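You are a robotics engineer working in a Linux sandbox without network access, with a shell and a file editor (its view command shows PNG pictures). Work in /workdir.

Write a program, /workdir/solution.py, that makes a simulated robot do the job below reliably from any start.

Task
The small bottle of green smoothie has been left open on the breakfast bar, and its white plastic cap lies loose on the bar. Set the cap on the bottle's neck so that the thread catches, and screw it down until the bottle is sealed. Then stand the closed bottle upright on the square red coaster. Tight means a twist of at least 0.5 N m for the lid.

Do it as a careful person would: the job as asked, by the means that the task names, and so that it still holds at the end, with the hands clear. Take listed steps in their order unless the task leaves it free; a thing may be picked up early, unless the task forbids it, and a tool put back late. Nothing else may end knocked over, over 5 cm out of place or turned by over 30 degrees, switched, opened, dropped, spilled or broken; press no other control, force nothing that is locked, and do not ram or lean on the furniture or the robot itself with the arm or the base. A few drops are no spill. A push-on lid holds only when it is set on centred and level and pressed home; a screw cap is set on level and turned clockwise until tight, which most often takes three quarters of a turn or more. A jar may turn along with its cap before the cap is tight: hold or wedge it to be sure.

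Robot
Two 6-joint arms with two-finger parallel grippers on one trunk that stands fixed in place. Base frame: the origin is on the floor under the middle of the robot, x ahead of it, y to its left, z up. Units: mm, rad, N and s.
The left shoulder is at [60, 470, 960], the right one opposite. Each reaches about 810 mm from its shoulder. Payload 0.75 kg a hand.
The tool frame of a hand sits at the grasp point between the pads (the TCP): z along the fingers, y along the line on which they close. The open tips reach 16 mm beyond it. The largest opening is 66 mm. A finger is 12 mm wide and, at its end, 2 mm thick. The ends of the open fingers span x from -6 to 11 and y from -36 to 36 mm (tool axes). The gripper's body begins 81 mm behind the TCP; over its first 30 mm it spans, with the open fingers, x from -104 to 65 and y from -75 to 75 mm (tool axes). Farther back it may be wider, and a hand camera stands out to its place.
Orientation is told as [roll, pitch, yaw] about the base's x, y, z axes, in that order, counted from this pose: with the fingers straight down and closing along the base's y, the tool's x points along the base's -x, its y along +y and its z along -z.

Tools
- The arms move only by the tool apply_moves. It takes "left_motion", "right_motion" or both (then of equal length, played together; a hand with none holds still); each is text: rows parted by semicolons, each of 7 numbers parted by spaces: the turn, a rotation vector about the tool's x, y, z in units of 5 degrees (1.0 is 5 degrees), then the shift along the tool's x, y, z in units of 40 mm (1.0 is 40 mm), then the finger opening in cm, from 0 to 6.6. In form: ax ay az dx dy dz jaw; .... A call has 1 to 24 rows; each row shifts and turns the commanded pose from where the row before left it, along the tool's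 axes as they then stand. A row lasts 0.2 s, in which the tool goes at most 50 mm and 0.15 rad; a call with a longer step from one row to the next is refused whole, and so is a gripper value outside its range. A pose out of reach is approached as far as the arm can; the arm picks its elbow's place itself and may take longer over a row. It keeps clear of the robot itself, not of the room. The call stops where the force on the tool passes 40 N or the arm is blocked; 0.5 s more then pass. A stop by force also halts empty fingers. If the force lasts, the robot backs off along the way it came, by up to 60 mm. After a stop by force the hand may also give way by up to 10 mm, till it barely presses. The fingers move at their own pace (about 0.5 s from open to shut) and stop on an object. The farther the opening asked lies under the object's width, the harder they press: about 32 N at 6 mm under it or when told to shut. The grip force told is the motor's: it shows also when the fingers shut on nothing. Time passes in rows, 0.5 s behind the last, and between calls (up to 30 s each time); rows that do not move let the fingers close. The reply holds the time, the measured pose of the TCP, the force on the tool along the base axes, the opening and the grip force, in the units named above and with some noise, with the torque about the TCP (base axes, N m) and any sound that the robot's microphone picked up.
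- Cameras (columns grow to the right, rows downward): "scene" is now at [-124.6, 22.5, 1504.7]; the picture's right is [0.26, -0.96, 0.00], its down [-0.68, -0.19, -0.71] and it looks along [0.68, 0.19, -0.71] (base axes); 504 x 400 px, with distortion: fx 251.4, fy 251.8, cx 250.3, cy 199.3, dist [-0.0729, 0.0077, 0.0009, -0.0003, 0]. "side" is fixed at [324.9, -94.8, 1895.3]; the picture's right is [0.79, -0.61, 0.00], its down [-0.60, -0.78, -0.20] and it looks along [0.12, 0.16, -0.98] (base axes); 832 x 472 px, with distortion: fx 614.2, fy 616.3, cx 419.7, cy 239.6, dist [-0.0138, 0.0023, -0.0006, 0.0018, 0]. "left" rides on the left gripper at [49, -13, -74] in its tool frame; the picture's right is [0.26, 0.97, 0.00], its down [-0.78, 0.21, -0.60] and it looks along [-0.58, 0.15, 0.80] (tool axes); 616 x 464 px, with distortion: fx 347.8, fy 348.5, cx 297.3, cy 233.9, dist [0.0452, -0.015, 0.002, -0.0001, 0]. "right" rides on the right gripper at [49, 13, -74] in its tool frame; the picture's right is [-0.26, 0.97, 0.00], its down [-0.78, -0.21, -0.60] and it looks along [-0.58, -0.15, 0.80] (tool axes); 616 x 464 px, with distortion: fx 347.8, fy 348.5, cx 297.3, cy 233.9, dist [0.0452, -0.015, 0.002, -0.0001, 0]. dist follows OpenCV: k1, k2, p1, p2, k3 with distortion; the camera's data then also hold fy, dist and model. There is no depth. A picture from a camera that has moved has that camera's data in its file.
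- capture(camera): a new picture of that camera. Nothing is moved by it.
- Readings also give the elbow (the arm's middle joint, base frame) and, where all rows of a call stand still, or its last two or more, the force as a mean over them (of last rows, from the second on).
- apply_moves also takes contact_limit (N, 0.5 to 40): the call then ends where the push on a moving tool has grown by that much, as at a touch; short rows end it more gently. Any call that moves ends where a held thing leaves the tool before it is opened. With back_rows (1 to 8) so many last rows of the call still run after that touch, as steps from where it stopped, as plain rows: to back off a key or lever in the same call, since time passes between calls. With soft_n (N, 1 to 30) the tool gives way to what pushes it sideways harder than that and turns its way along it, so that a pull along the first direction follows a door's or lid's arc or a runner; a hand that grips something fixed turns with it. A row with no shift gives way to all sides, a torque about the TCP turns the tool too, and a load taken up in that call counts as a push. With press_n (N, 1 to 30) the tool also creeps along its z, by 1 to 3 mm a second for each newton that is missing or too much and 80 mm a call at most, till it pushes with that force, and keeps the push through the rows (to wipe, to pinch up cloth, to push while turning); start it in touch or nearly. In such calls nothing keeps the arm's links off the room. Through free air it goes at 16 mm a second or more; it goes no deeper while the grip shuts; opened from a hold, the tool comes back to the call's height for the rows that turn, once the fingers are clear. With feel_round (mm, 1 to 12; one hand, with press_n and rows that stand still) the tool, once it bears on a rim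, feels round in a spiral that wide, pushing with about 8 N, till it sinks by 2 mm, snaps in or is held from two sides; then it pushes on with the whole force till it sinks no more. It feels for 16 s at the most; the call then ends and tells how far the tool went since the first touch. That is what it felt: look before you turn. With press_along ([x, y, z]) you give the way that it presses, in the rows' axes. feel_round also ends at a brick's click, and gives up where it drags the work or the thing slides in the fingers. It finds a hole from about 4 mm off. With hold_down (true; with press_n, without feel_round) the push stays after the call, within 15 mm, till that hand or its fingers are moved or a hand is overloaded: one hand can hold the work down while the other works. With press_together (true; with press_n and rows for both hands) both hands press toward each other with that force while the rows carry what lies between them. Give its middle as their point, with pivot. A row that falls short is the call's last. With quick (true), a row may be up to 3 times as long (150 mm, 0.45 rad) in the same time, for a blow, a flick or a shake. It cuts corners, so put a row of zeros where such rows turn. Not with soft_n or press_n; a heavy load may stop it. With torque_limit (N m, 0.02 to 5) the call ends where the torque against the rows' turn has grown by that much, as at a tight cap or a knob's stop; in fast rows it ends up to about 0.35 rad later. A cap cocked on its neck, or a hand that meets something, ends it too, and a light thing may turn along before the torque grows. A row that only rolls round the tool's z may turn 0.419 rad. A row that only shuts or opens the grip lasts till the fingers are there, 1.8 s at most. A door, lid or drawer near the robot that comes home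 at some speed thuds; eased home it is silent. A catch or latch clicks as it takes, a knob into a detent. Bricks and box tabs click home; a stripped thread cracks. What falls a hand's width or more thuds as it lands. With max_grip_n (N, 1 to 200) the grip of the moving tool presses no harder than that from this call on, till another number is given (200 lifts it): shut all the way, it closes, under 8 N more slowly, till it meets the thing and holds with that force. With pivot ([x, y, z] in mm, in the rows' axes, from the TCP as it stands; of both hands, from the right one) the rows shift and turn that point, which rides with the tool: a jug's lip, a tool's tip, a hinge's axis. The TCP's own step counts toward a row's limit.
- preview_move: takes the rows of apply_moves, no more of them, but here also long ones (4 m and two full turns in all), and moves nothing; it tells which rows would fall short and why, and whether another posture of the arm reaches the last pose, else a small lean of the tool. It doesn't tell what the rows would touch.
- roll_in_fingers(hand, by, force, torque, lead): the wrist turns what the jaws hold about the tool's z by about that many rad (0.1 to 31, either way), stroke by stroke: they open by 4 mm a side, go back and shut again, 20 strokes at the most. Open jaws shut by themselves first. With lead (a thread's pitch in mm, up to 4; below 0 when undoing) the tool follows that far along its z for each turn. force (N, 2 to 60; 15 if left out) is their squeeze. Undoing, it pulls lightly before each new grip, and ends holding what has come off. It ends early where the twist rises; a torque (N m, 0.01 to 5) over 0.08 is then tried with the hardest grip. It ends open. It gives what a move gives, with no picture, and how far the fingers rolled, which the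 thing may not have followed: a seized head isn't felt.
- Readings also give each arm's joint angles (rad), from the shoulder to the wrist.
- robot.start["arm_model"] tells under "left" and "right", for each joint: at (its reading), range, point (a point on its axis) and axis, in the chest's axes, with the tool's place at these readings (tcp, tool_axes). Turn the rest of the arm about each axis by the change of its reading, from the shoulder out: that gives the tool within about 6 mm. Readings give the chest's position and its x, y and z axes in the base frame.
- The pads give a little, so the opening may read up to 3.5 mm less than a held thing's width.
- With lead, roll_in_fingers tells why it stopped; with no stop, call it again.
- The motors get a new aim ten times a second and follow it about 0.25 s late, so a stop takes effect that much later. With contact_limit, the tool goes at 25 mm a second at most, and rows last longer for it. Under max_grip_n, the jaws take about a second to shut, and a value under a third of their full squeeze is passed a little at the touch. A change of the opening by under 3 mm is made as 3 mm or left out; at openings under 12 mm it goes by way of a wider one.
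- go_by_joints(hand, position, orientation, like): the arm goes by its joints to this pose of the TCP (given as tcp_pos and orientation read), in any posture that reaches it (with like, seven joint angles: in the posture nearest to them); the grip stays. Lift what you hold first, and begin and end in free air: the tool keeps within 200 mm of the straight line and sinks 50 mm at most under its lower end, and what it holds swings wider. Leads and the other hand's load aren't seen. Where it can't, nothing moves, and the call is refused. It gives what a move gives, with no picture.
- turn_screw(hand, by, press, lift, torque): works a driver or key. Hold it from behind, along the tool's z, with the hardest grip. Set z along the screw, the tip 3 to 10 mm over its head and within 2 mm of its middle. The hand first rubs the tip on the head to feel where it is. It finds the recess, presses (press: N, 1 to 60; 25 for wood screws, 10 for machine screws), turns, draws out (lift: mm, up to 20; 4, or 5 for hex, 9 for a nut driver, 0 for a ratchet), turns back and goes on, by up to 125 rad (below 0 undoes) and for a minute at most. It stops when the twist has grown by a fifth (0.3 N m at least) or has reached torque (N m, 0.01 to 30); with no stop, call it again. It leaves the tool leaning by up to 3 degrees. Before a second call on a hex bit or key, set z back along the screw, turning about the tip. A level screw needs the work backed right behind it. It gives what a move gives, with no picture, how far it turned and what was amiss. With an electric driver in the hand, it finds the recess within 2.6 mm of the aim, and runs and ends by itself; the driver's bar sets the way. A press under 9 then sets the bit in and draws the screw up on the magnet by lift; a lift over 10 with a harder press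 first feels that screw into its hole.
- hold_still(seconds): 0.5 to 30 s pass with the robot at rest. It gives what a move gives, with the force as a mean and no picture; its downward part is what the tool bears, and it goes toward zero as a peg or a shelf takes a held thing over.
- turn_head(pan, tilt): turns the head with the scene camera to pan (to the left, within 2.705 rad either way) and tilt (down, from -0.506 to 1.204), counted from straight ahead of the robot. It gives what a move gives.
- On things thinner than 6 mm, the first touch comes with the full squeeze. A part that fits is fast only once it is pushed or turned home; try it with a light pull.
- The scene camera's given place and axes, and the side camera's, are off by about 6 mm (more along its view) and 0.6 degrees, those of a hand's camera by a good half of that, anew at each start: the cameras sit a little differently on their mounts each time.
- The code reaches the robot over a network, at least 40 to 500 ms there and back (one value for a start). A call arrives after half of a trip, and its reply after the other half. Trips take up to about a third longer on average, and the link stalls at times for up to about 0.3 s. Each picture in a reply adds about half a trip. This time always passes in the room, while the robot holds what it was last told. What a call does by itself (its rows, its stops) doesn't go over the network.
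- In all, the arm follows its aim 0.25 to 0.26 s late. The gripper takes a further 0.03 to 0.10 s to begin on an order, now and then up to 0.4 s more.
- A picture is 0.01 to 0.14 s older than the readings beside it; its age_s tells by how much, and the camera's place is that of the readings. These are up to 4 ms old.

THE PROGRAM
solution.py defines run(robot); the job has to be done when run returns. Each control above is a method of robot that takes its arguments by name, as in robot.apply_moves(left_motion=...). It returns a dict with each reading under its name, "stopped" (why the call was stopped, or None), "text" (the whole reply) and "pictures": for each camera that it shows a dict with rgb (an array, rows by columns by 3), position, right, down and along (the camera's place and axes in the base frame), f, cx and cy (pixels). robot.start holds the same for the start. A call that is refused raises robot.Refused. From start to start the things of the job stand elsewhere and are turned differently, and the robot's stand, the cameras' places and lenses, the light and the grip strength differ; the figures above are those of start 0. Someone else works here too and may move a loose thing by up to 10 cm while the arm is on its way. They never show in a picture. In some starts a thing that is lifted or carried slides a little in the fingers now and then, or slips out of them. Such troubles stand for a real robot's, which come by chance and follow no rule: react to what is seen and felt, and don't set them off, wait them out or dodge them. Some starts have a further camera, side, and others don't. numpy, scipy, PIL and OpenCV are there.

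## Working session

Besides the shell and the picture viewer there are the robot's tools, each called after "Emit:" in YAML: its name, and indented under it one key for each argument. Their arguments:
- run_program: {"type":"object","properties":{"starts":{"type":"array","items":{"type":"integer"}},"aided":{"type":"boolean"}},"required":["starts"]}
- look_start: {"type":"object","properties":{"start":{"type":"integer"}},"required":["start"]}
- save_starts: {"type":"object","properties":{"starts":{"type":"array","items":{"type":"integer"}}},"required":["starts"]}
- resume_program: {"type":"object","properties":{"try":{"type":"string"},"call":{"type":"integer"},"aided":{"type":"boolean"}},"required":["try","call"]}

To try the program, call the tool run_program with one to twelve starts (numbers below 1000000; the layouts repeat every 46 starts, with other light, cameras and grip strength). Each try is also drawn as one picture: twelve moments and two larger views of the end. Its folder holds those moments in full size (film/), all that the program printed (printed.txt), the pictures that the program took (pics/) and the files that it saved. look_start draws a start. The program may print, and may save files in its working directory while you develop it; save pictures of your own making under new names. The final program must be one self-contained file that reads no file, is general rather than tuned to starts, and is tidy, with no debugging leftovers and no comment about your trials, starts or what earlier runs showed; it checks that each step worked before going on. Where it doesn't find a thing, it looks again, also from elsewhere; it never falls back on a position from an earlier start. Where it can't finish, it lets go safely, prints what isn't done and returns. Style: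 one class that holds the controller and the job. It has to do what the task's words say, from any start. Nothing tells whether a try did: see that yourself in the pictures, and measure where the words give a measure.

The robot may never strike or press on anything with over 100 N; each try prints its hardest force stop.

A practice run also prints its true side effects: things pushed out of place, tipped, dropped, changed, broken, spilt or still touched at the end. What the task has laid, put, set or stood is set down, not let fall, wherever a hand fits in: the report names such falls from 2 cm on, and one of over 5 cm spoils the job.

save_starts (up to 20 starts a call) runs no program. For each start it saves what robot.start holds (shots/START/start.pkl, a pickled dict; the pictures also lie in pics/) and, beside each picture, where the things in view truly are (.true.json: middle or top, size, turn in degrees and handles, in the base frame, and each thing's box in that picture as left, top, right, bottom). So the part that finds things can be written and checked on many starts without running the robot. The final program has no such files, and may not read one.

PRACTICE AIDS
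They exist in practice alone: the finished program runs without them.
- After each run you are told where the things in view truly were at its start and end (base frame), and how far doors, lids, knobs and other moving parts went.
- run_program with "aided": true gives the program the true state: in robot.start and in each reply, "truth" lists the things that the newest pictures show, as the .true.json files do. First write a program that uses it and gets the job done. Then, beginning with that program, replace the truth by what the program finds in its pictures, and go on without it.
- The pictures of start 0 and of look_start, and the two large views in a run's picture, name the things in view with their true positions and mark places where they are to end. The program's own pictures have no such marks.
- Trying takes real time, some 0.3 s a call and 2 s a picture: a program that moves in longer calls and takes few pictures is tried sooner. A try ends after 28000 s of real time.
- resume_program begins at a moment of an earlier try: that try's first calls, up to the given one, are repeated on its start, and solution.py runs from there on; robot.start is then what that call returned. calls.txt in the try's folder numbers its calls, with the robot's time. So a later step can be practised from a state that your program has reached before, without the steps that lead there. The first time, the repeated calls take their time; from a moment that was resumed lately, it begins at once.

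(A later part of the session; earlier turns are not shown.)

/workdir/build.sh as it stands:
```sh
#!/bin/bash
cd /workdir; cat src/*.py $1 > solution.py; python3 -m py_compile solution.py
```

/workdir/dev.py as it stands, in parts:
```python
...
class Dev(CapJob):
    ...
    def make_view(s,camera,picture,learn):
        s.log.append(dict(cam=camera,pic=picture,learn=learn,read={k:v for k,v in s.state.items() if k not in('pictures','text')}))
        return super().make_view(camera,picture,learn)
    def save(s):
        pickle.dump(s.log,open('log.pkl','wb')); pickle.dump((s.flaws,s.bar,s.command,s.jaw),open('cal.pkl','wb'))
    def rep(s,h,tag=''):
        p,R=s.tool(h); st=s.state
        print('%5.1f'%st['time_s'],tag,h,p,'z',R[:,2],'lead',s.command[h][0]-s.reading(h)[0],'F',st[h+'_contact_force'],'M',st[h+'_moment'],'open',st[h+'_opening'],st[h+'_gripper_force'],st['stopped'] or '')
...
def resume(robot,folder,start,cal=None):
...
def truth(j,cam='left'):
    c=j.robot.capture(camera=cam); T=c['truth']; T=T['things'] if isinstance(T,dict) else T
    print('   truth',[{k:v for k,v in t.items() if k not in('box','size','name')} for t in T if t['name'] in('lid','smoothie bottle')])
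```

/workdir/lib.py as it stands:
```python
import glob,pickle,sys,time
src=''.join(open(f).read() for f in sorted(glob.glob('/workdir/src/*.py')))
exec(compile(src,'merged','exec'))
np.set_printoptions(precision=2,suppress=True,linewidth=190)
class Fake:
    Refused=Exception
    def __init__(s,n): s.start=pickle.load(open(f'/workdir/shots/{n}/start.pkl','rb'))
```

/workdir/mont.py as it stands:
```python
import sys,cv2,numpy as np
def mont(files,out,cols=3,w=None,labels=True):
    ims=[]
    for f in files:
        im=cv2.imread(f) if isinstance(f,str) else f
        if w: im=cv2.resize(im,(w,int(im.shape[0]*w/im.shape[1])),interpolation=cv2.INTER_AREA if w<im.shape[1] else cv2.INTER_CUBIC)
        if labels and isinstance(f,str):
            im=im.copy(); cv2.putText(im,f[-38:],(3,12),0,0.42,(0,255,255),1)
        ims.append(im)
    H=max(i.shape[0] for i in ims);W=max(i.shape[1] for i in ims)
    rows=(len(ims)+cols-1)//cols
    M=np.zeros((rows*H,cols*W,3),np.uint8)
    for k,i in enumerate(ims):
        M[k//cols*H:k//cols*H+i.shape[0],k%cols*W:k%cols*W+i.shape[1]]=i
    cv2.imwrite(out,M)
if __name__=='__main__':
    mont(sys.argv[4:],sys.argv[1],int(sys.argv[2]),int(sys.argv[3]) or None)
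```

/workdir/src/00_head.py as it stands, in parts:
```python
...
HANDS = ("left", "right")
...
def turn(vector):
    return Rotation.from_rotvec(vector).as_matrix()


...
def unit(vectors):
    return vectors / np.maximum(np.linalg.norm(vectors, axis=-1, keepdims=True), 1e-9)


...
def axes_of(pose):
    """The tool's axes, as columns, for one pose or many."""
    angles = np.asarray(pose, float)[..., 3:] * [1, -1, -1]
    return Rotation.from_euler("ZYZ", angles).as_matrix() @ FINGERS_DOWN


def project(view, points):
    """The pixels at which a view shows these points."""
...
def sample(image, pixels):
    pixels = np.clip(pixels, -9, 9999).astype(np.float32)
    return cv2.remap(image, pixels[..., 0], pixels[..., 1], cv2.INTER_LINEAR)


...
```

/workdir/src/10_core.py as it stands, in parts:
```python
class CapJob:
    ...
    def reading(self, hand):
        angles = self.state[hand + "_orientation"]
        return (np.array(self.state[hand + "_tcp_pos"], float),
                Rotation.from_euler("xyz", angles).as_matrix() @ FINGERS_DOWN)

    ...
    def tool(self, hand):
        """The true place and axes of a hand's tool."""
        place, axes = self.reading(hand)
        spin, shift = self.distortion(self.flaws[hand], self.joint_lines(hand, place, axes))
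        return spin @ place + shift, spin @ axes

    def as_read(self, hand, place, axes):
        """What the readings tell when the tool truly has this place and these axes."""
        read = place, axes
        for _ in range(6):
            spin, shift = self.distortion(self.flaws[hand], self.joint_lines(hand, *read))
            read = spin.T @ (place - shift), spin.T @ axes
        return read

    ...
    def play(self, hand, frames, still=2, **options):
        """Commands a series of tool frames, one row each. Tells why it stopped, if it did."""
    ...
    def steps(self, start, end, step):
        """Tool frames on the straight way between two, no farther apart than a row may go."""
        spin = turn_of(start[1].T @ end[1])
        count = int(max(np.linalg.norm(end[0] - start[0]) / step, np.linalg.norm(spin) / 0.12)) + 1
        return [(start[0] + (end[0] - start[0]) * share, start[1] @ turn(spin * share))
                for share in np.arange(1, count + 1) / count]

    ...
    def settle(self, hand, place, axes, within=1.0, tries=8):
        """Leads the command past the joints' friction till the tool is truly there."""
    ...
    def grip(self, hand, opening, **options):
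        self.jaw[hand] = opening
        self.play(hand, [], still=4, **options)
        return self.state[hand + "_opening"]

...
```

Emit:
resume_program:
  try: "runs/008_start0"
  call: 106
  aided: true

```text
start 0: the program ran to its end; ended at 215 s after 18 calls; force stops 0; side effects: smoothie bottle is still touched; picture: runs/009_start0/film.png
truly, at the start (base frame, mm): smoothie bottle middle [438.0, -52.0, 989.0], turned -144.0 degrees; coaster middle [653.0, 87.0, 918.0], turned -14.0 degrees; spray bottle trigger middle [452.0, -382.0, 1140.0], turned to -0.0 degrees (shut 0.0, open 20.0); lid middle [480.0, 110.0, 922.0], turned 180.0 degrees; print button middle [505.0, -177.0, 951.0], slid to -0.0 (shut 0.0, open 2.0); spray bottle middle [420.0, -400.0, 1050.0], turned -150.0 degrees; date labeler middle [540.0, -203.0, 940.0], turned 180.0 degrees; disposer button middle [560.0, -340.0, 928.0], slid to -0.0 (shut 0.0, open 5.0)
truly, at the end (base frame, mm): smoothie bottle middle [365.0, 113.0, 989.0], turned -129.0 degrees; coaster middle [653.0, 87.0, 918.0], turned -14.0 degrees; lid middle [365.0, 113.0, 1060.0], turned -26.0 degrees; print button middle [505.0, -177.0, 951.0], slid to -0.0 (shut 0.0, open 2.0); date labeler middle [540.0, -203.0, 940.0], turned 180.0 degrees
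truly, parts that move: spray bottle trigger turns from 0 (shut) to 20 (open) degrees: -0 at the start, -0 to -0 on the way, -0 at the end; print button slides from 0 (shut) to 2 (open) mm: -0 at the start, -0 to -0 on the way, -0 at the end; disposer button slides from 0 (shut) to 5 (open) mm: -0 at the start, -0 to -0 on the way, -0 at the end; kitchen scale tare button slides from 0 (shut) to 2 (open) mm: -0 at the start, -0 to -0 on the way, -0 at the end
n 39.5 15.5 
151.3 169 left [ 370.61  110.16 1086.69] z [-0.  0. -1.] lead [-1.9   0.97 -4.01] F [19.1, -21.0, 12.9] M [0.23, 0.2, -0.07] open 39.5 16.0 
152.6 165 left [ 369.87  110.51 1082.98] z [-0. -0. -1.] lead [-1.58  0.87 -3.33] F [17.3, -19.1, 10.4] M [0.21, 0.09, 0.03] open 39.5 16.1 
   truth [{'centre': [367.0, 112.0, 989.0], 'yaw': -129.0, 'tilt': 0, 'foot_top_z': [915.0, 1063.0]}, {'centre': [368.0, 112.0, 1068.0], 'yaw': 160.0, 'tilt': 1, 'foot_top_z': [1060.0, 1075.0]}]
155.5 162 left [ 370.01  110.45 1079.89] z [-0. -0. -1.] lead [-1.63  1.12 -4.31] F [18.7, -20.9, 11.6] M [0.28, 0.17, 0.04] open 39.5 16.2 
156.8 159 left [ 369.63  110.15 1077.12] z [ 0.  0. -1.] lead [-1.25  1.44 -3.97] F [18.6, -19.9, 10.5] M [0.01, 0.31, -0.11] open 39.5 15.5 
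160.7 156 left [ 368.69  110.8  1077.11] z [ 0.01 -0.01 -1.  ] lead [  1.43   0.87 -11.53] F [7.1, -9.2, 6.2] M [-0.1, -0.19, 0.12] open 39.5 15.7 
   truth [{'centre': [367.0, 112.0, 989.0], 'yaw': -129.0, 'tilt': 0, 'foot_top_z': [915.0, 1063.0]}, {'centre': [367.0, 112.0, 1062.0], 'yaw': 160.0, 'tilt': 0, 'foot_top_z': [1054.0, 1070.0]}]
roll_in_fingers {'hand': 'left', 'by': 1.5, 'lead': 3, 'force': 15, 'torque': 0.7} {'stopped': None, 'time_s': 168.0, 'fingers rolled': 1.501, 'strokes': 2}
   truth [{'centre': [366.0, 112.0, 989.0], 'yaw': -129.0, 'tilt': 0, 'foot_top_z': [915.0, 1063.0]}, {'centre': [366.0, 113.0, 1061.0], 'yaw': 74.0, 'tilt': 0, 'foot_top_z': [1054.0, 1069.0]}]
168.0  left [ 369.04  113.54 1076.26] z [ 0. -0. -1.] lead [0. 0. 0.] F [3.5, -3.9, 2.6] M [0.13, 0.25, -0.05] open 60.5 0.0 
roll_in_fingers {'hand': 'left', 'by': 12, 'lead': 3, 'force': 15, 'torque': 0.7} {'stopped': 'the force on the tool changed by as much as was asked; the commanded pose is now the measured one', 'time_s': 215.1, 'fingers rolled': 1.78, 'strokes': 4}
   truth [{'centre': [365.0, 113.0, 989.0], 'yaw': -129.0, 'tilt': 0, 'foot_top_z': [915.0, 1063.0]}, {'centre': [365.0, 113.0, 1060.0], 'yaw': -26.0, 'tilt': 0, 'foot_top_z': [1052.0, 1068.0]}]
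215.1  left [ 367.53  112.94 1123.31] z [ 0.   -0.01 -1.  ] lead [0. 0. 0.] F [-6.6, 7.5, -7.8] M [-0.18, -0.19, 0.08] open 65.7 0.0 the force on the tool changed by as much as was asked; the commanded pose is now the measured one
215.1  right [367.77 111.59 977.3 ] z [-0.    0.96 -0.29] lead [0. 0. 0.] F [-4.9, -6.0, -0.3] M [0.12, -0.06, -0.09] open 53.6 31.5 the force on the tool changed by as much as was asked; the commanded pose is now the measured one
```

```bash
cd /workdir; R=runs/009_start0; tail -8 $R/calls.txt; cat > exp.py <<'E'
def run(robot):
    j=resume(robot,'008_start0',0)
    try: job(j)
    finally: j.save()
def job(j):
    print([l for l in j.state['text'].split('\n') if not l.startswith(('left_','right_','chest','head'))])
    j.jaw['left']=6.0
    p0,R0=j.tool('left'); p0=np.r_[p0[0],p0[1]-2,p0[2]]
    for k in range(7):
        A=axes_of([0,0,0,np.radians(-45),0,-0.9]); 
        j.jaw['left']=5.6
        j.play('left',j.steps(j.command['left'],j.as_read('left',p0,A),5)); j.settle('left',p0,A,1.0,4); j.grip('left',0,max_grip_n=200); j.rep('left','gripped')
        for i in range(4):
            p,R=j.command['left']
            st=j.play('left',[(p+[0,0,-0.08*n],R@turn([0,0,0.15*n])) for n in(1,2,3)],still=2); j.rep('left','turn'); print('     ',j.state['left_joint angles'][-1],j.state['right_moment'])
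            if abs(j.state['left_moment'][2])>0.6: truth(j); return
        truth(j); j.grip('left',5.6); p0[2]-=1
E
cat dev.py exp.py > tmp/x.py; ./build.sh tmp/x.py; grep -n roll_in $R/calls.txt
```

```text
117 158.1 s apply_moves
118 159.4 s apply_moves
119 160.7 s apply_moves
120 160.9 s capture
121 168.0 s roll_in_fingers
122 168.2 s capture
123 215.1 s roll_in_fingers
124 215.3 s capture
121:121 168.0 s roll_in_fingers
123:123 215.1 s roll_in_fingers
```

View /workdir/runs/009_start0/film.png

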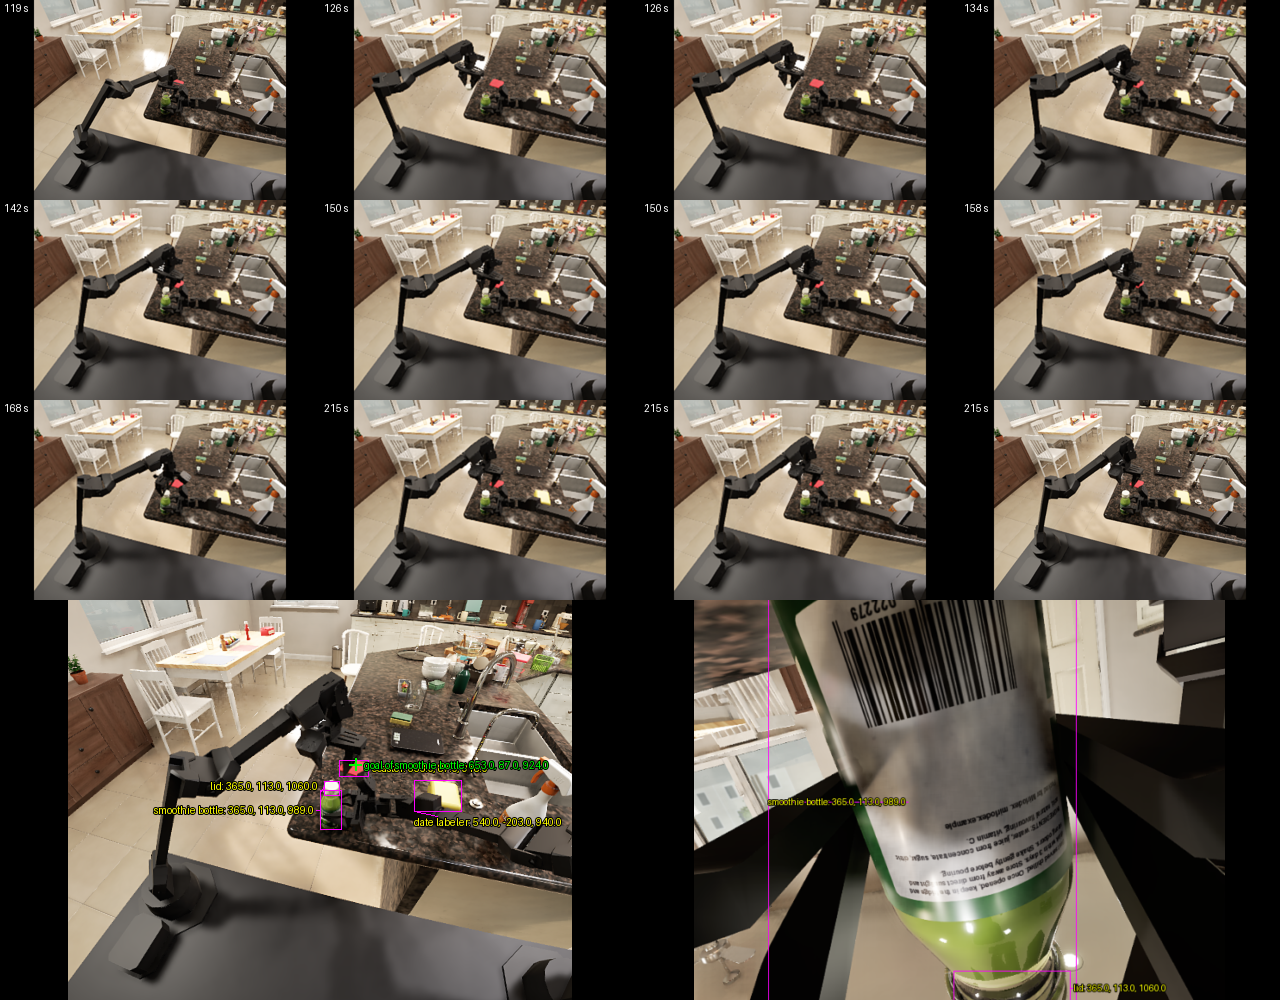

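Emit:
resume_program:
  try: "runs/009_start0"
  call: 121
  aided: true

```text
start 0: the program ran to its end; ended at 204 s after 21 calls; force stops 0; side effects: smoothie bottle is still touched; smoothie bottle/cap is still touched; picture: runs/010_start0/film.png
truly, at the start (base frame, mm): smoothie bottle middle [438.0, -52.0, 989.0], turned -144.0 degrees; coaster middle [653.0, 87.0, 918.0], turned -14.0 degrees; spray bottle trigger middle [452.0, -382.0, 1140.0], turned to -0.0 degrees (shut 0.0, open 20.0); lid middle [480.0, 110.0, 922.0], turned 180.0 degrees; print button middle [505.0, -177.0, 951.0], slid to -0.0 (shut 0.0, open 2.0); spray bottle middle [420.0, -400.0, 1050.0], turned -150.0 degrees; date labeler middle [540.0, -203.0, 940.0], turned 180.0 degrees; disposer button middle [560.0, -340.0, 928.0], slid to -0.0 (shut 0.0, open 5.0)
truly, at the end (base frame, mm): smoothie bottle middle [366.0, 113.0, 990.0], turned -135.0 degrees; coaster middle [653.0, 87.0, 918.0], turned -14.0 degrees; lid middle [367.0, 113.0, 1060.0], turned -103.0 degrees; print button middle [505.0, -177.0, 951.0], slid to -0.0 (shut 0.0, open 2.0); date labeler middle [540.0, -203.0, 940.0], turned 180.0 degrees
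truly, parts that move: spray bottle trigger turns from 0 (shut) to 20 (open) degrees: -0 at the start, -0 to -0 on the way, -0 at the end; print button slides from 0 (shut) to 2 (open) mm: -0 at the start, -0 to -0 on the way, -0 at the end; disposer button slides from 0 (shut) to 5 (open) mm: -0 at the start, -0 to -0 on the way, -0 at the end
['time_s: 168.0', 'fingers rolled: 1.501', 'strokes: 2']
178.1 gripped left [ 369.45  111.07 1076.82] z [ 0.  0. -1.] lead [ 0.76 -1.78 -6.06] F [-4.7, 6.0, 0.0] M [0.17, 0.05, -0.03] open 39.5 31.4 
179.8 turn left [ 369.65  110.67 1076.53] z [ 0. -0. -1.] lead [ 0.56 -1.38 -6.  ] F [-4.7, 5.8, 0.3] M [-0.19, 0.02, 0.06] open 39.5 32.2 
      0.586 [0.04, -0.08, 0.02]
181.5 turn left [ 369.75  110.37 1076.15] z [ 0. -0. -1.] lead [ 0.46 -1.08 -5.84] F [8.3, -9.0, 12.7] M [0.23, 0.36, 0.05] open 39.5 32.1 
      0.138 [0.05, -0.08, -0.05]
183.2 turn left [ 369.66  110.28 1075.94] z [ 0. -0. -1.] lead [ 0.56 -0.98 -5.88] F [7.1, -6.3, 10.3] M [-0.06, 0.16, 0.06] open 39.5 31.9 
      -0.312 [0.03, -0.12, -0.12]
184.9 turn left [ 369.46  110.18 1075.74] z [ 0. -0. -1.] lead [ 0.76 -0.88 -5.92] F [-5.5, 6.0, -0.8] M [-0.27, 0.09, 0.08] open 39.5 32.3 
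      -0.764 [0.09, -0.1, -0.04]
   truth [{'centre': [367.0, 112.0, 989.0], 'yaw': -129.0, 'tilt': 0, 'foot_top_z': [915.0, 1063.0]}, {'centre': [367.0, 112.0, 1060.0], 'yaw': -29.0, 'tilt': 0, 'foot_top_z': [1052.0, 1068.0]}]
198.2 gripped left [ 369.48  111.8  1075.71] z [-0.  0. -1.] lead [-0.84  0.11  5.96] F [-8.7, 10.3, -9.4] M [-0.3, -0.09, -0.04] open 39.6 32.0 
199.9 turn left [ 369.58  111.8  1075.73] z [ 0.  0. -1.] lead [-0.94  0.11  5.72] F [6.3, -6.3, 0.3] M [0.24, 0.14, 0.06] open 39.6 32.4 
      0.593 [0.04, -0.02, -0.05]
201.6 turn left [ 369.98  111.6  1075.43] z [ 0. -0. -1.] lead [-1.34  0.31  5.78] F [10.0, -12.0, 5.0] M [0.3, 0.16, 0.07] open 39.6 31.9 
      0.143 [0.11, 0.05, -0.05]
203.3 turn left [ 369.98  111.6  1075.22] z [ 0. -0. -1.] lead [-1.34  0.31  5.74] F [6.1, -8.0, 0.2] M [0.17, 0.29, 0.74] open 39.6 31.8 
      -0.267 [0.1, -0.09, -0.32]
   truth [{'centre': [366.0, 113.0, 990.0], 'yaw': -135.0, 'tilt': 1, 'foot_top_z': [915.0, 1064.0]}, {'centre': [367.0, 113.0, 1060.0], 'yaw': -103.0, 'tilt': 1, 'foot_top_z': [1052.0, 1068.0]}]
```

```bash
cd /workdir; cat runs/010_start0/printed.txt | cut -c1-260
```

```text
['time_s: 168.0', 'fingers rolled: 1.501', 'strokes: 2']
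178.1 gripped left [ 369.45  111.07 1076.82] z [ 0.  0. -1.] lead [ 0.76 -1.78 -6.06] F [-4.7, 6.0, 0.0] M [0.17, 0.05, -0.03] open 39.5 31.4 
179.8 turn left [ 369.65  110.67 1076.53] z [ 0. -0. -1.] lead [ 0.56 -1.38 -6.  ] F [-4.7, 5.8, 0.3] M [-0.19, 0.02, 0.06] open 39.5 32.2 
      0.586 [0.04, -0.08, 0.02]
181.5 turn left [ 369.75  110.37 1076.15] z [ 0. -0. -1.] lead [ 0.46 -1.08 -5.84] F [8.3, -9.0, 12.7] M [0.23, 0.36, 0.05] open 39.5 32.1 
      0.138 [0.05, -0.08, -0.05]
183.2 turn left [ 369.66  110.28 1075.94] z [ 0. -0. -1.] lead [ 0.56 -0.98 -5.88] F [7.1, -6.3, 10.3] M [-0.06, 0.16, 0.06] open 39.5 31.9 
      -0.312 [0.03, -0.12, -0.12]
184.9 turn left [ 369.46  110.18 1075.74] z [ 0. -0. -1.] lead [ 0.76 -0.88 -5.92] F [-5.5, 6.0, -0.8] M [-0.27, 0.09, 0.08] open 39.5 32.3 
      -0.764 [0.09, -0.1, -0.04]
   truth [{'centre': [367.0, 112.0, 989.0], 'yaw': -129.0, 'tilt': 0, 'foot_top_z': [915.0, 1063.0]}, {'centre': [367.0, 112.0, 1060.0], 'yaw': -29.0, 'tilt': 0, 'foot_top_z': [1052.0, 1068.0]}]
198.2 gripped left [ 369.48  111.8  1075.71] z [-0.  0. -1.] lead [-0.84  0.11  5.96] F [-8.7, 10.3, -9.4] M [-0.3, -0.09, -0.04] open 39.6 32.0 
199.9 turn left [ 369.58  111.8  1075.73] z [ 0.  0. -1.] lead [-0.94  0.11  5.72] F [6.3, -6.3, 0.3] M [0.24, 0.14, 0.06] open 39.6 32.4 
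      0.593 [0.04, -0.02, -0.05]
201.6 turn left [ 369.98  111.6  1075.43] z [ 0. -0. -1.] lead [-1.34  0.31  5.78] F [10.0, -12.0, 5.0] M [0.3, 0.16, 0.07] open 39.6 31.9 
      0.143 [0.11, 0.05, -0.05]
203.3 turn left [ 369.98  111.6  1075.22] z [ 0. -0. -1.] lead [-1.34  0.31  5.74] F [6.1, -8.0, 0.2] M [0.17, 0.29, 0.74] open 39.6 31.8 
      -0.267 [0.1, -0.09, -0.32]
   truth [{'centre': [366.0, 113.0, 990.0], 'yaw': -135.0, 'tilt': 1, 'foot_top_z': [915.0, 1064.0]}, {'centre': [367.0, 113.0, 1060.0], 'yaw': -103.0, 'tilt': 1, 'foot_top_z': [1052.0, 1068.0]}]
```

```bash
cd /workdir; tail -4 runs/010_start0/calls.txt; cat > exp.py <<'E'
def run(robot):
    j=resume(robot,'008_start0',0)
    try: job(j)
    finally: j.save()
def yaw(j,h):
    R=j.reading(h)[1]; return np.degrees(np.arctan2(R[1,1],R[0,1]))
def tr(j):
    c=j.robot.capture(camera='left'); T=c['truth']; T=T['things'] if isinstance(T,dict) else T
    return [(t['yaw'],t['tilt']) for t in T if t['name'] in('lid','smoothie bottle')]
def job(j):
    j.jaw['left']=0;j.jaw['right']=0
    for d in [0.15]+[0.04]*16+[-0.04]*14:
        p,R=j.command['left']
        j.play('left',[(p,R@turn([0,0,d]))],still=1)
        print(d,'cmd %.1f hand %.1f holder %.1f'%(np.degrees(np.arctan2(j.command['left'][1][1,1],j.command['left'][1][0,1])),yaw(j,'left'),yaw(j,'right')),j.state['left_moment'][2],j.state['right_moment'][2],tr(j),j.state['stopped'],[l for l in j.state['text'].split('\n') if not l.startswith(('left','right','chest','head','time'))])
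E
cat dev.py exp.py > tmp/x.py; ./build.sh tmp/x.py
```

```text
139 199.9 s apply_moves
140 201.6 s apply_moves
141 203.3 s apply_moves
142 203.5 s capture
```

Emit:
resume_program:
  try: "runs/010_start0"
  call: 140
  aided: true

```text
start 0: the program ran to its end; ended at 246 s after 62 calls; force stops 0; side effects: smoothie bottle is still touched; smoothie bottle/cap is still touched; picture: runs/011_start0/film.png
truly, at the start (base frame, mm): smoothie bottle middle [438.0, -52.0, 989.0], turned -144.0 degrees; coaster middle [653.0, 87.0, 918.0], turned -14.0 degrees; spray bottle trigger middle [452.0, -382.0, 1140.0], turned to -0.0 degrees (shut 0.0, open 20.0); lid middle [480.0, 110.0, 922.0], turned 180.0 degrees; print button middle [505.0, -177.0, 951.0], slid to -0.0 (shut 0.0, open 2.0); spray bottle middle [420.0, -400.0, 1050.0], turned -150.0 degrees; date labeler middle [540.0, -203.0, 940.0], turned 180.0 degrees; disposer button middle [560.0, -340.0, 928.0], slid to -0.0 (shut 0.0, open 5.0)
truly, at the end (base frame, mm): smoothie bottle middle [365.0, 111.0, 989.0], turned -130.0 degrees; coaster middle [653.0, 87.0, 918.0], turned -14.0 degrees; lid middle [366.0, 110.0, 1060.0], turned -86.0 degrees; print button middle [505.0, -177.0, 951.0], slid to -0.0 (shut 0.0, open 2.0); date labeler middle [540.0, -203.0, 940.0], turned 180.0 degrees
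truly, parts that move: spray bottle trigger turns from 0 (shut) to 20 (open) degrees: -0 at the start, -0 to -0 on the way, -0 at the end; print button slides from 0 (shut) to 2 (open) mm: -0 at the start, -0 to -0 on the way, -0 at the end; disposer button slides from 0 (shut) to 5 (open) mm: -0 at the start, -0 to -0 on the way, -0 at the end
04 cmd 39.1 hand 40.3 holder -179.9 0.39 -0.21 [(-130.0, 1), (-90.0, 1)] None []
0.04 cmd 36.8 hand 38.3 holder -179.8 0.49 -0.25 [(-130.0, 1), (-92.0, 1)] None []
0.04 cmd 34.5 hand 36.3 holder -179.8 0.56 -0.27 [(-130.0, 1), (-94.0, 1)] None []
0.04 cmd 32.2 hand 34.1 holder -179.8 0.58 -0.29 [(-131.0, 1), (-96.0, 1)] None []
0.04 cmd 29.9 hand 32.1 holder -179.8 0.62 -0.41 [(-132.0, 1), (-98.0, 1)] None []
0.04 cmd 27.6 hand 29.8 holder -179.9 0.66 -0.38 [(-133.0, 1), (-100.0, 1)] None []
0.04 cmd 25.3 hand 27.8 holder -179.8 0.7 -0.37 [(-134.0, 1), (-102.0, 1)] None []
0.04 cmd 23.0 hand 25.8 holder -179.9 0.79 -0.49 [(-135.0, 1), (-104.0, 1)] None []
0.04 cmd 20.7 hand 23.5 holder -179.9 0.89 -0.45 [(-135.0, 1), (-106.0, 1)] None []
0.04 cmd 18.4 hand 21.3 holder 179.9 0.96 -0.52 [(-136.0, 1), (-108.0, 1)] None []
0.04 cmd 16.1 hand 19.3 holder -180.0 0.93 -0.59 [(-137.0, 1), (-110.0, 1)] None []
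0.04 cmd 13.8 hand 16.9 holder 180.0 0.84 -0.6 [(-138.0, 1), (-111.0, 1)] None []
0.04 cmd 11.5 hand 14.2 holder 179.8 0.74 -0.54 [(-138.0, 1), (-111.0, 1)] None []
0.04 cmd 9.3 hand 12.0 holder 179.8 0.83 -0.51 [(-138.0, 1), (-111.0, 1)] None []
0.04 cmd 7.0 hand 10.1 holder 179.8 0.9 -0.67 [(-138.0, 1), (-111.0, 1)] None []
0.04 cmd 4.7 hand 8.1 holder 179.7 0.93 -0.7 [(-138.0, 1), (-112.0, 1)] None []
-0.04 cmd 7.0 hand 8.2 holder 179.9 0.47 -0.63 [(-139.0, 1), (-112.0, 1)] None []
-0.04 cmd 9.3 hand 8.7 holder 179.9 -0.12 -0.31 [(-138.0, 1), (-111.0, 1)] None []
-0.04 cmd 11.5 hand 9.1 holder -179.9 -0.59 0.03 [(-138.0, 1), (-111.0, 1)] None []
-0.04 cmd 13.8 hand 11.0 holder -179.8 -0.64 0.19 [(-136.0, 1), (-109.0, 1)] None []
-0.04 cmd 16.1 hand 12.9 holder -179.7 -0.77 0.24 [(-135.0, 1), (-107.0, 1)] None []
-0.04 cmd 18.4 hand 15.1 holder -179.5 -0.79 0.31 [(-132.0, 1), (-105.0, 1)] None []
-0.04 cmd 20.7 hand 17.0 holder -179.3 -0.9 0.55 [(-131.0, 1), (-103.0, 1)] None []
-0.04 cmd 23.0 hand 18.6 holder -179.3 -0.99 0.54 [(-130.0, 1), (-102.0, 1)] None []
-0.04 cmd 25.3 hand 21.3 holder -179.3 -0.89 0.56 [(-130.0, 1), (-100.0, 2)] None []
-0.04 cmd 27.6 hand 23.9 holder -179.2 -0.77 0.53 [(-130.0, 1), (-97.0, 2)] None []
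-0.04 cmd 29.9 hand 26.7 holder -179.3 -0.66 0.61 [(-130.0, 1), (-94.0, 1)] None []
-0.04 cmd 32.2 hand 29.7 holder -179.2 -0.54 0.5 [(-130.0, 1), (-92.0, 1)] None []
-0.04 cmd 34.5 hand 32.4 holder -179.4 -0.39 0.59 [(-130.0, 1), (-89.0, 1)] None []
-0.04 cmd 36.8 hand 34.9 holder -179.4 -0.33 0.47 [(-130.0, 1), (-86.0, 1)] None []
```

```bash
cd /workdir; cat > t3.py <<'E'
from lib import *
from mont import mont
def stone(view,bar=915.):
    x,y=np.meshgrid(np.arange(150,1100,2.5),np.arange(-800,600,2.5),indexing='ij')
    P=np.stack([x,y,np.full_like(x,bar)],-1); px=project(view,P)
    seen=(sample((~view.fingers).astype(np.float32),px)>0.99)&(unit(view.place-P)[...,2]>0.3)
    rgb=sample(cv2.GaussianBlur(view.rgb,(0,0),0.7 if view.camera in HANDS else 0.4),px)
    r,g,b=cv2.split(cv2.GaussianBlur(rgb,(0,0),0.7))
    sh=np.log(r+10); band=np.abs(cv2.GaussianBlur(sh,(0,0),1)-cv2.GaussianBlur(sh,(0,0),3))
    mott=cv2.medianBlur(np.clip(band*1000,0,255).astype(np.uint8),11)
    dull=(np.maximum(np.maximum(r,g),b)<165)&(g<1.12*r+8)&(r<1.6*g+8)&(g<1.45*b+8)&(b<1.25*r+10)
    m=(seen&dull&(mott>14)).astype(np.uint8)
    m=cv2.morphologyEx(m,cv2.MORPH_CLOSE,np.ones((3,3),np.uint8)); m=cv2.morphologyEx(m,cv2.MORPH_OPEN,np.ones((7,7),np.uint8))
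    im=rgb[...,::-1].astype(np.uint8); im[m>0,1]=im[m>0,1]//2+110; im[~seen]//=3
    return im[::-1,::-1]
ims=[]
for n in (1,5,7,9,12,24,8,21):
    F=Fake(n); j=CapJob(F); ims.append(stone(j.make_view('scene',F.start['pictures']['scene'],False)))
for n,c in ((1,'left'),(8,'right'),(15,'left'),(16,'right')):
    F=Fake(n); j=CapJob(F); ims.append(stone(j.make_view(c,F.start['pictures'][c],False)))
mont(ims,'tmp/m.png',3)
E
python3 t3.py
```

```text
(no output)
```

View /workdir/tmp/m.png

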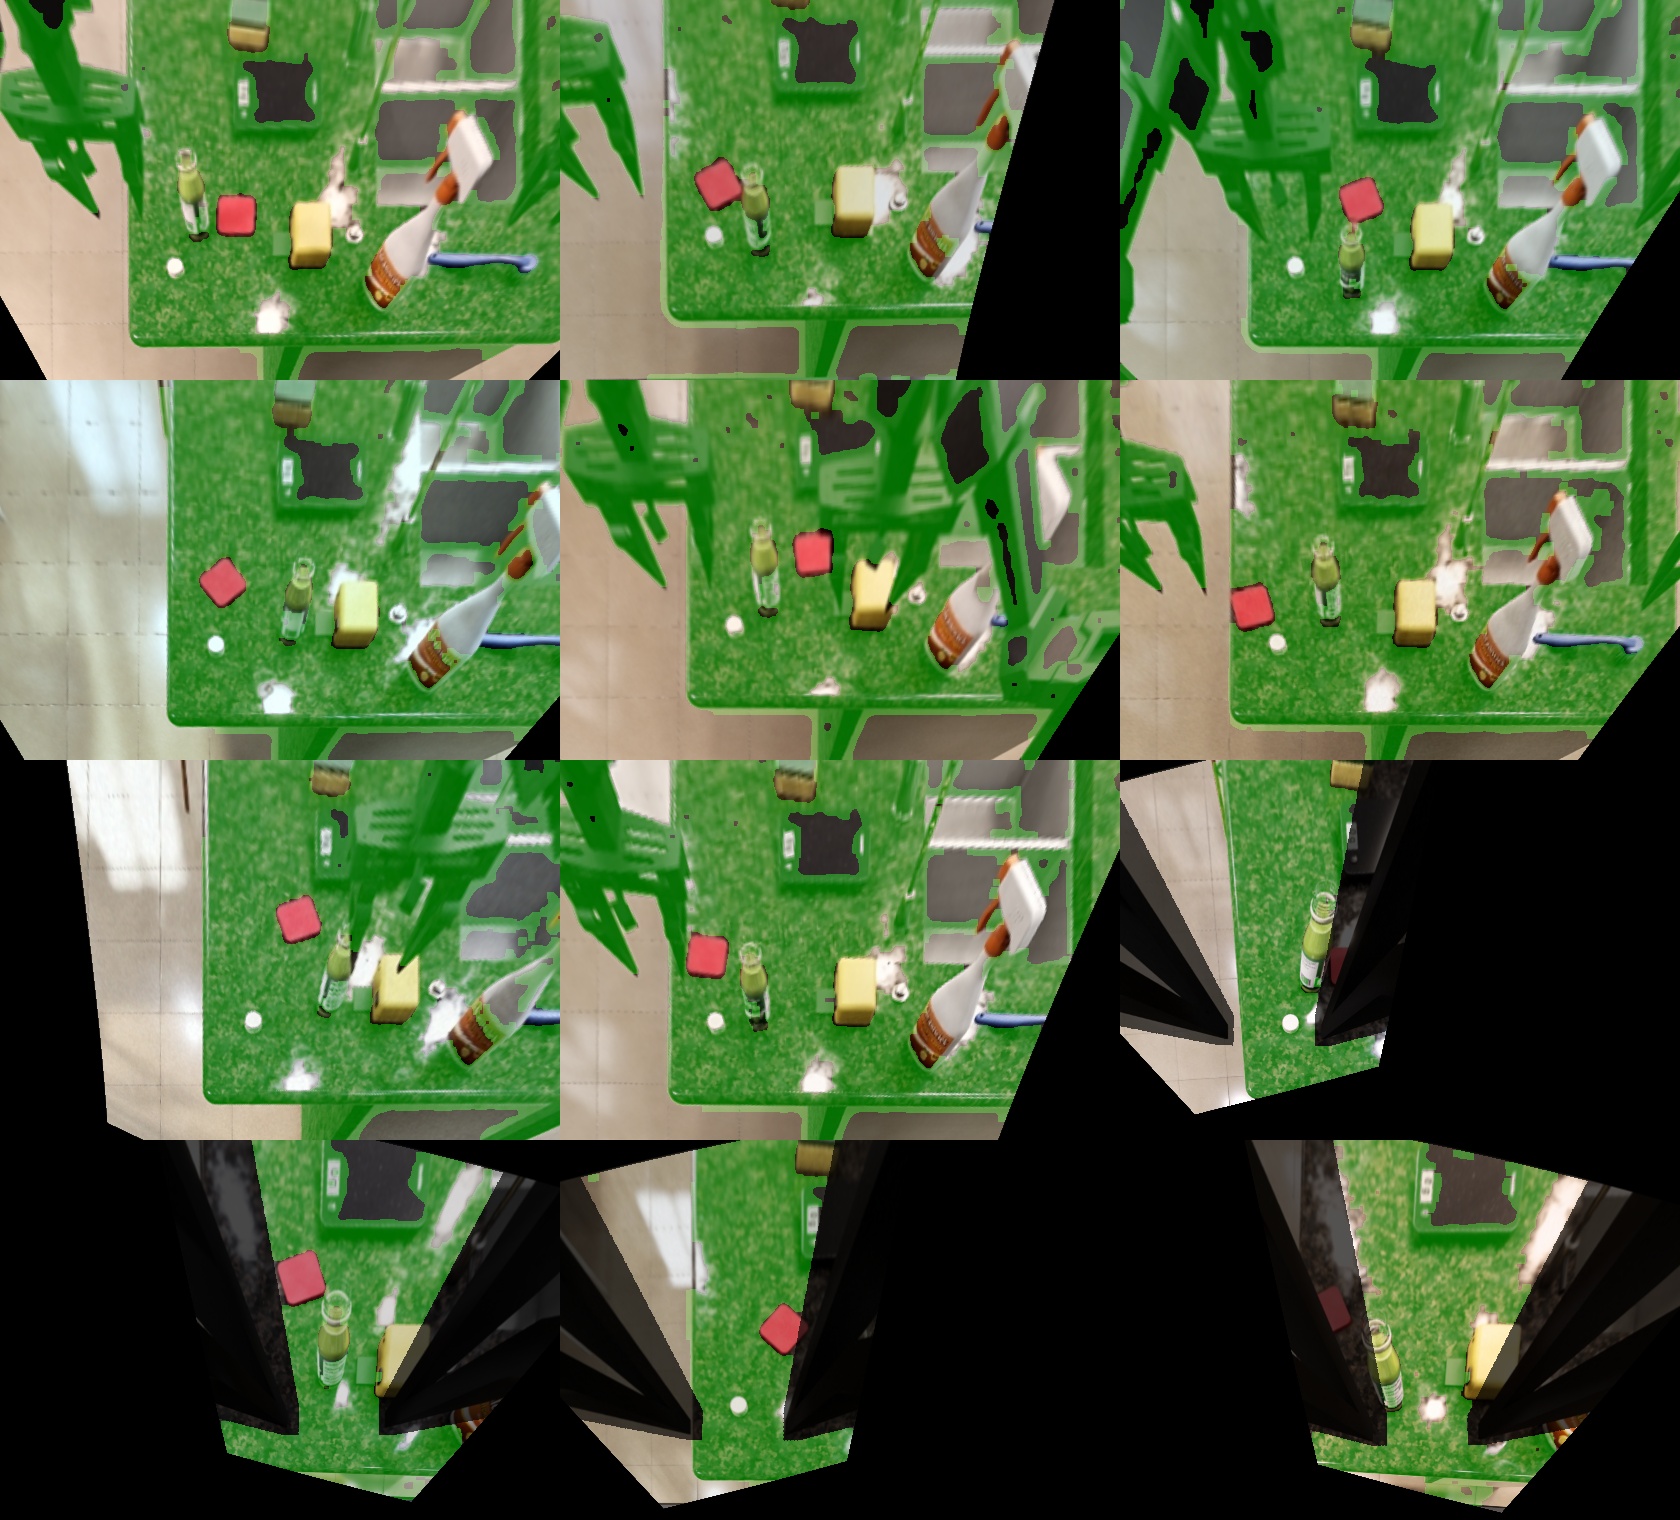

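```bash
cd /workdir; ls; cat build.sh; wc -l src/*; cat src/00_head.py
```

```text
__pycache__
ana.py
base.py
build.sh
dev.py
exp.py
fit.py
lib.py
mont.py
pics
prof.py
runs
shots
solution.py
src
start0
t1.py
t2.py
t3.py
tab.py
tmp
#!/bin/bash
cd /workdir; cat src/*.py $1 > solution.py; python3 -m py_compile solution.py
   97 src/00_head.py
  259 src/10_core.py
   56 src/20_see.py
  412 total
"""Screws the cap onto the smoothie bottle and stands the bottle on the coaster.

The hands calibrate themselves on the pattern of the bar's top. One hand then holds the
bottle from the side while the other sets the cap on and turns it tight.

Lengths are in mm and angles in rad. A pose is [x, y, z, heading, lean, roll]: the fingers
point along the heading, lean is 0 with the fingers straight down, and roll turns the hand
about them.
"""
from types import SimpleNamespace

import cv2
import numpy as np
from scipy import ndimage
from scipy.optimize import least_squares
from scipy.spatial.transform import Rotation

HANDS = ("left", "right")
UP = np.array([0.0, 0.0, 1.0])
FINGERS_DOWN = np.diag([-1.0, 1.0, -1.0])
OPEN = 6.6

# Outlines as (height, radius).
CAP_SHAPE = [(0.0, 20.5), (14.0, 20.5), (15.0, 19.5)]
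JUICE_SHAPE = [(84.0, 27.3), (92.0, 26.3), (102.0, 23.5), (110.0, 20.5), (117.0, 17.8)]
RING_SHAPE = [(130.5, 20.0), (134.5, 20.0)]
BOTTLE_HEIGHT = 148.0
BOTTLE_RADIUS = 28.0
COASTER_SIDE = 90.0
COASTER_HEIGHT = 6.0
BAR_HEIGHT = 915.0


def turn(vector):
    return Rotation.from_rotvec(vector).as_matrix()


def turn_of(matrix):
    return Rotation.from_matrix(matrix).as_rotvec()


def unit(vectors):
    return vectors / np.maximum(np.linalg.norm(vectors, axis=-1, keepdims=True), 1e-9)


def dot(a, b):
    return np.sum(a * b, axis=-1)


def wrap(angle):
    return (angle + np.pi) % (2 * np.pi) - np.pi


def axes_of(pose):
    """The tool's axes, as columns, for one pose or many."""
    angles = np.asarray(pose, float)[..., 3:] * [1, -1, -1]
    return Rotation.from_euler("ZYZ", angles).as_matrix() @ FINGERS_DOWN


def project(view, points):
    """The pixels at which a view shows these points."""
    local = (np.asarray(points, float) - view.place) @ view.axes
    depth = np.maximum(local[..., 2], 1e-3)
    x, y = local[..., 0] / depth, local[..., 1] / depth
    r2 = np.minimum(x * x + y * y, 2.5)
    k1, k2, p1, p2, k3 = view.dist
    gain = 1 + r2 * (k1 + r2 * (k2 + r2 * k3))
    u = x * gain + 2 * p1 * x * y + p2 * (r2 + 2 * x * x)
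    v = y * gain + p1 * (r2 + 2 * y * y) + 2 * p2 * x * y
    return np.stack([u * view.lens[0, 0] + view.lens[0, 2], v * view.lens[1, 1] + view.lens[1, 2]], -1)


def rays(view, pixels):
    """The directions of these pixels in the camera's own axes."""
    flat = cv2.undistortPoints(np.asarray(pixels, float).reshape(-1, 1, 2), view.lens, view.dist)
    return np.c_[flat.reshape(-1, 2), np.ones(len(flat))]


def on_plane(view, pixels, height):
    """Where the rays of these pixels meet a level plane."""
    ways = rays(view, pixels) @ view.axes.T
    return view.place + ways * ((height - view.place[2]) / np.minimum(ways[:, 2], -1e-6))[:, None]


def sample(image, pixels):
    pixels = np.clip(pixels, -9, 9999).astype(np.float32)
    return cv2.remap(image, pixels[..., 0], pixels[..., 1], cv2.INTER_LINEAR)


def solid(shape, foot, axis=UP):
    """Points on a solid of revolution that stands on `foot`."""
    side = unit(np.cross(axis, np.eye(3)[np.argmin(np.abs(axis))]))
    angles = np.linspace(0, 2 * np.pi, 72, endpoint=False)[:, None]
    circle = np.cos(angles) * side + np.sin(angles) * np.cross(axis, side)
    return np.concatenate([foot + height * axis + radius * circle for height, radius in shape])
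```

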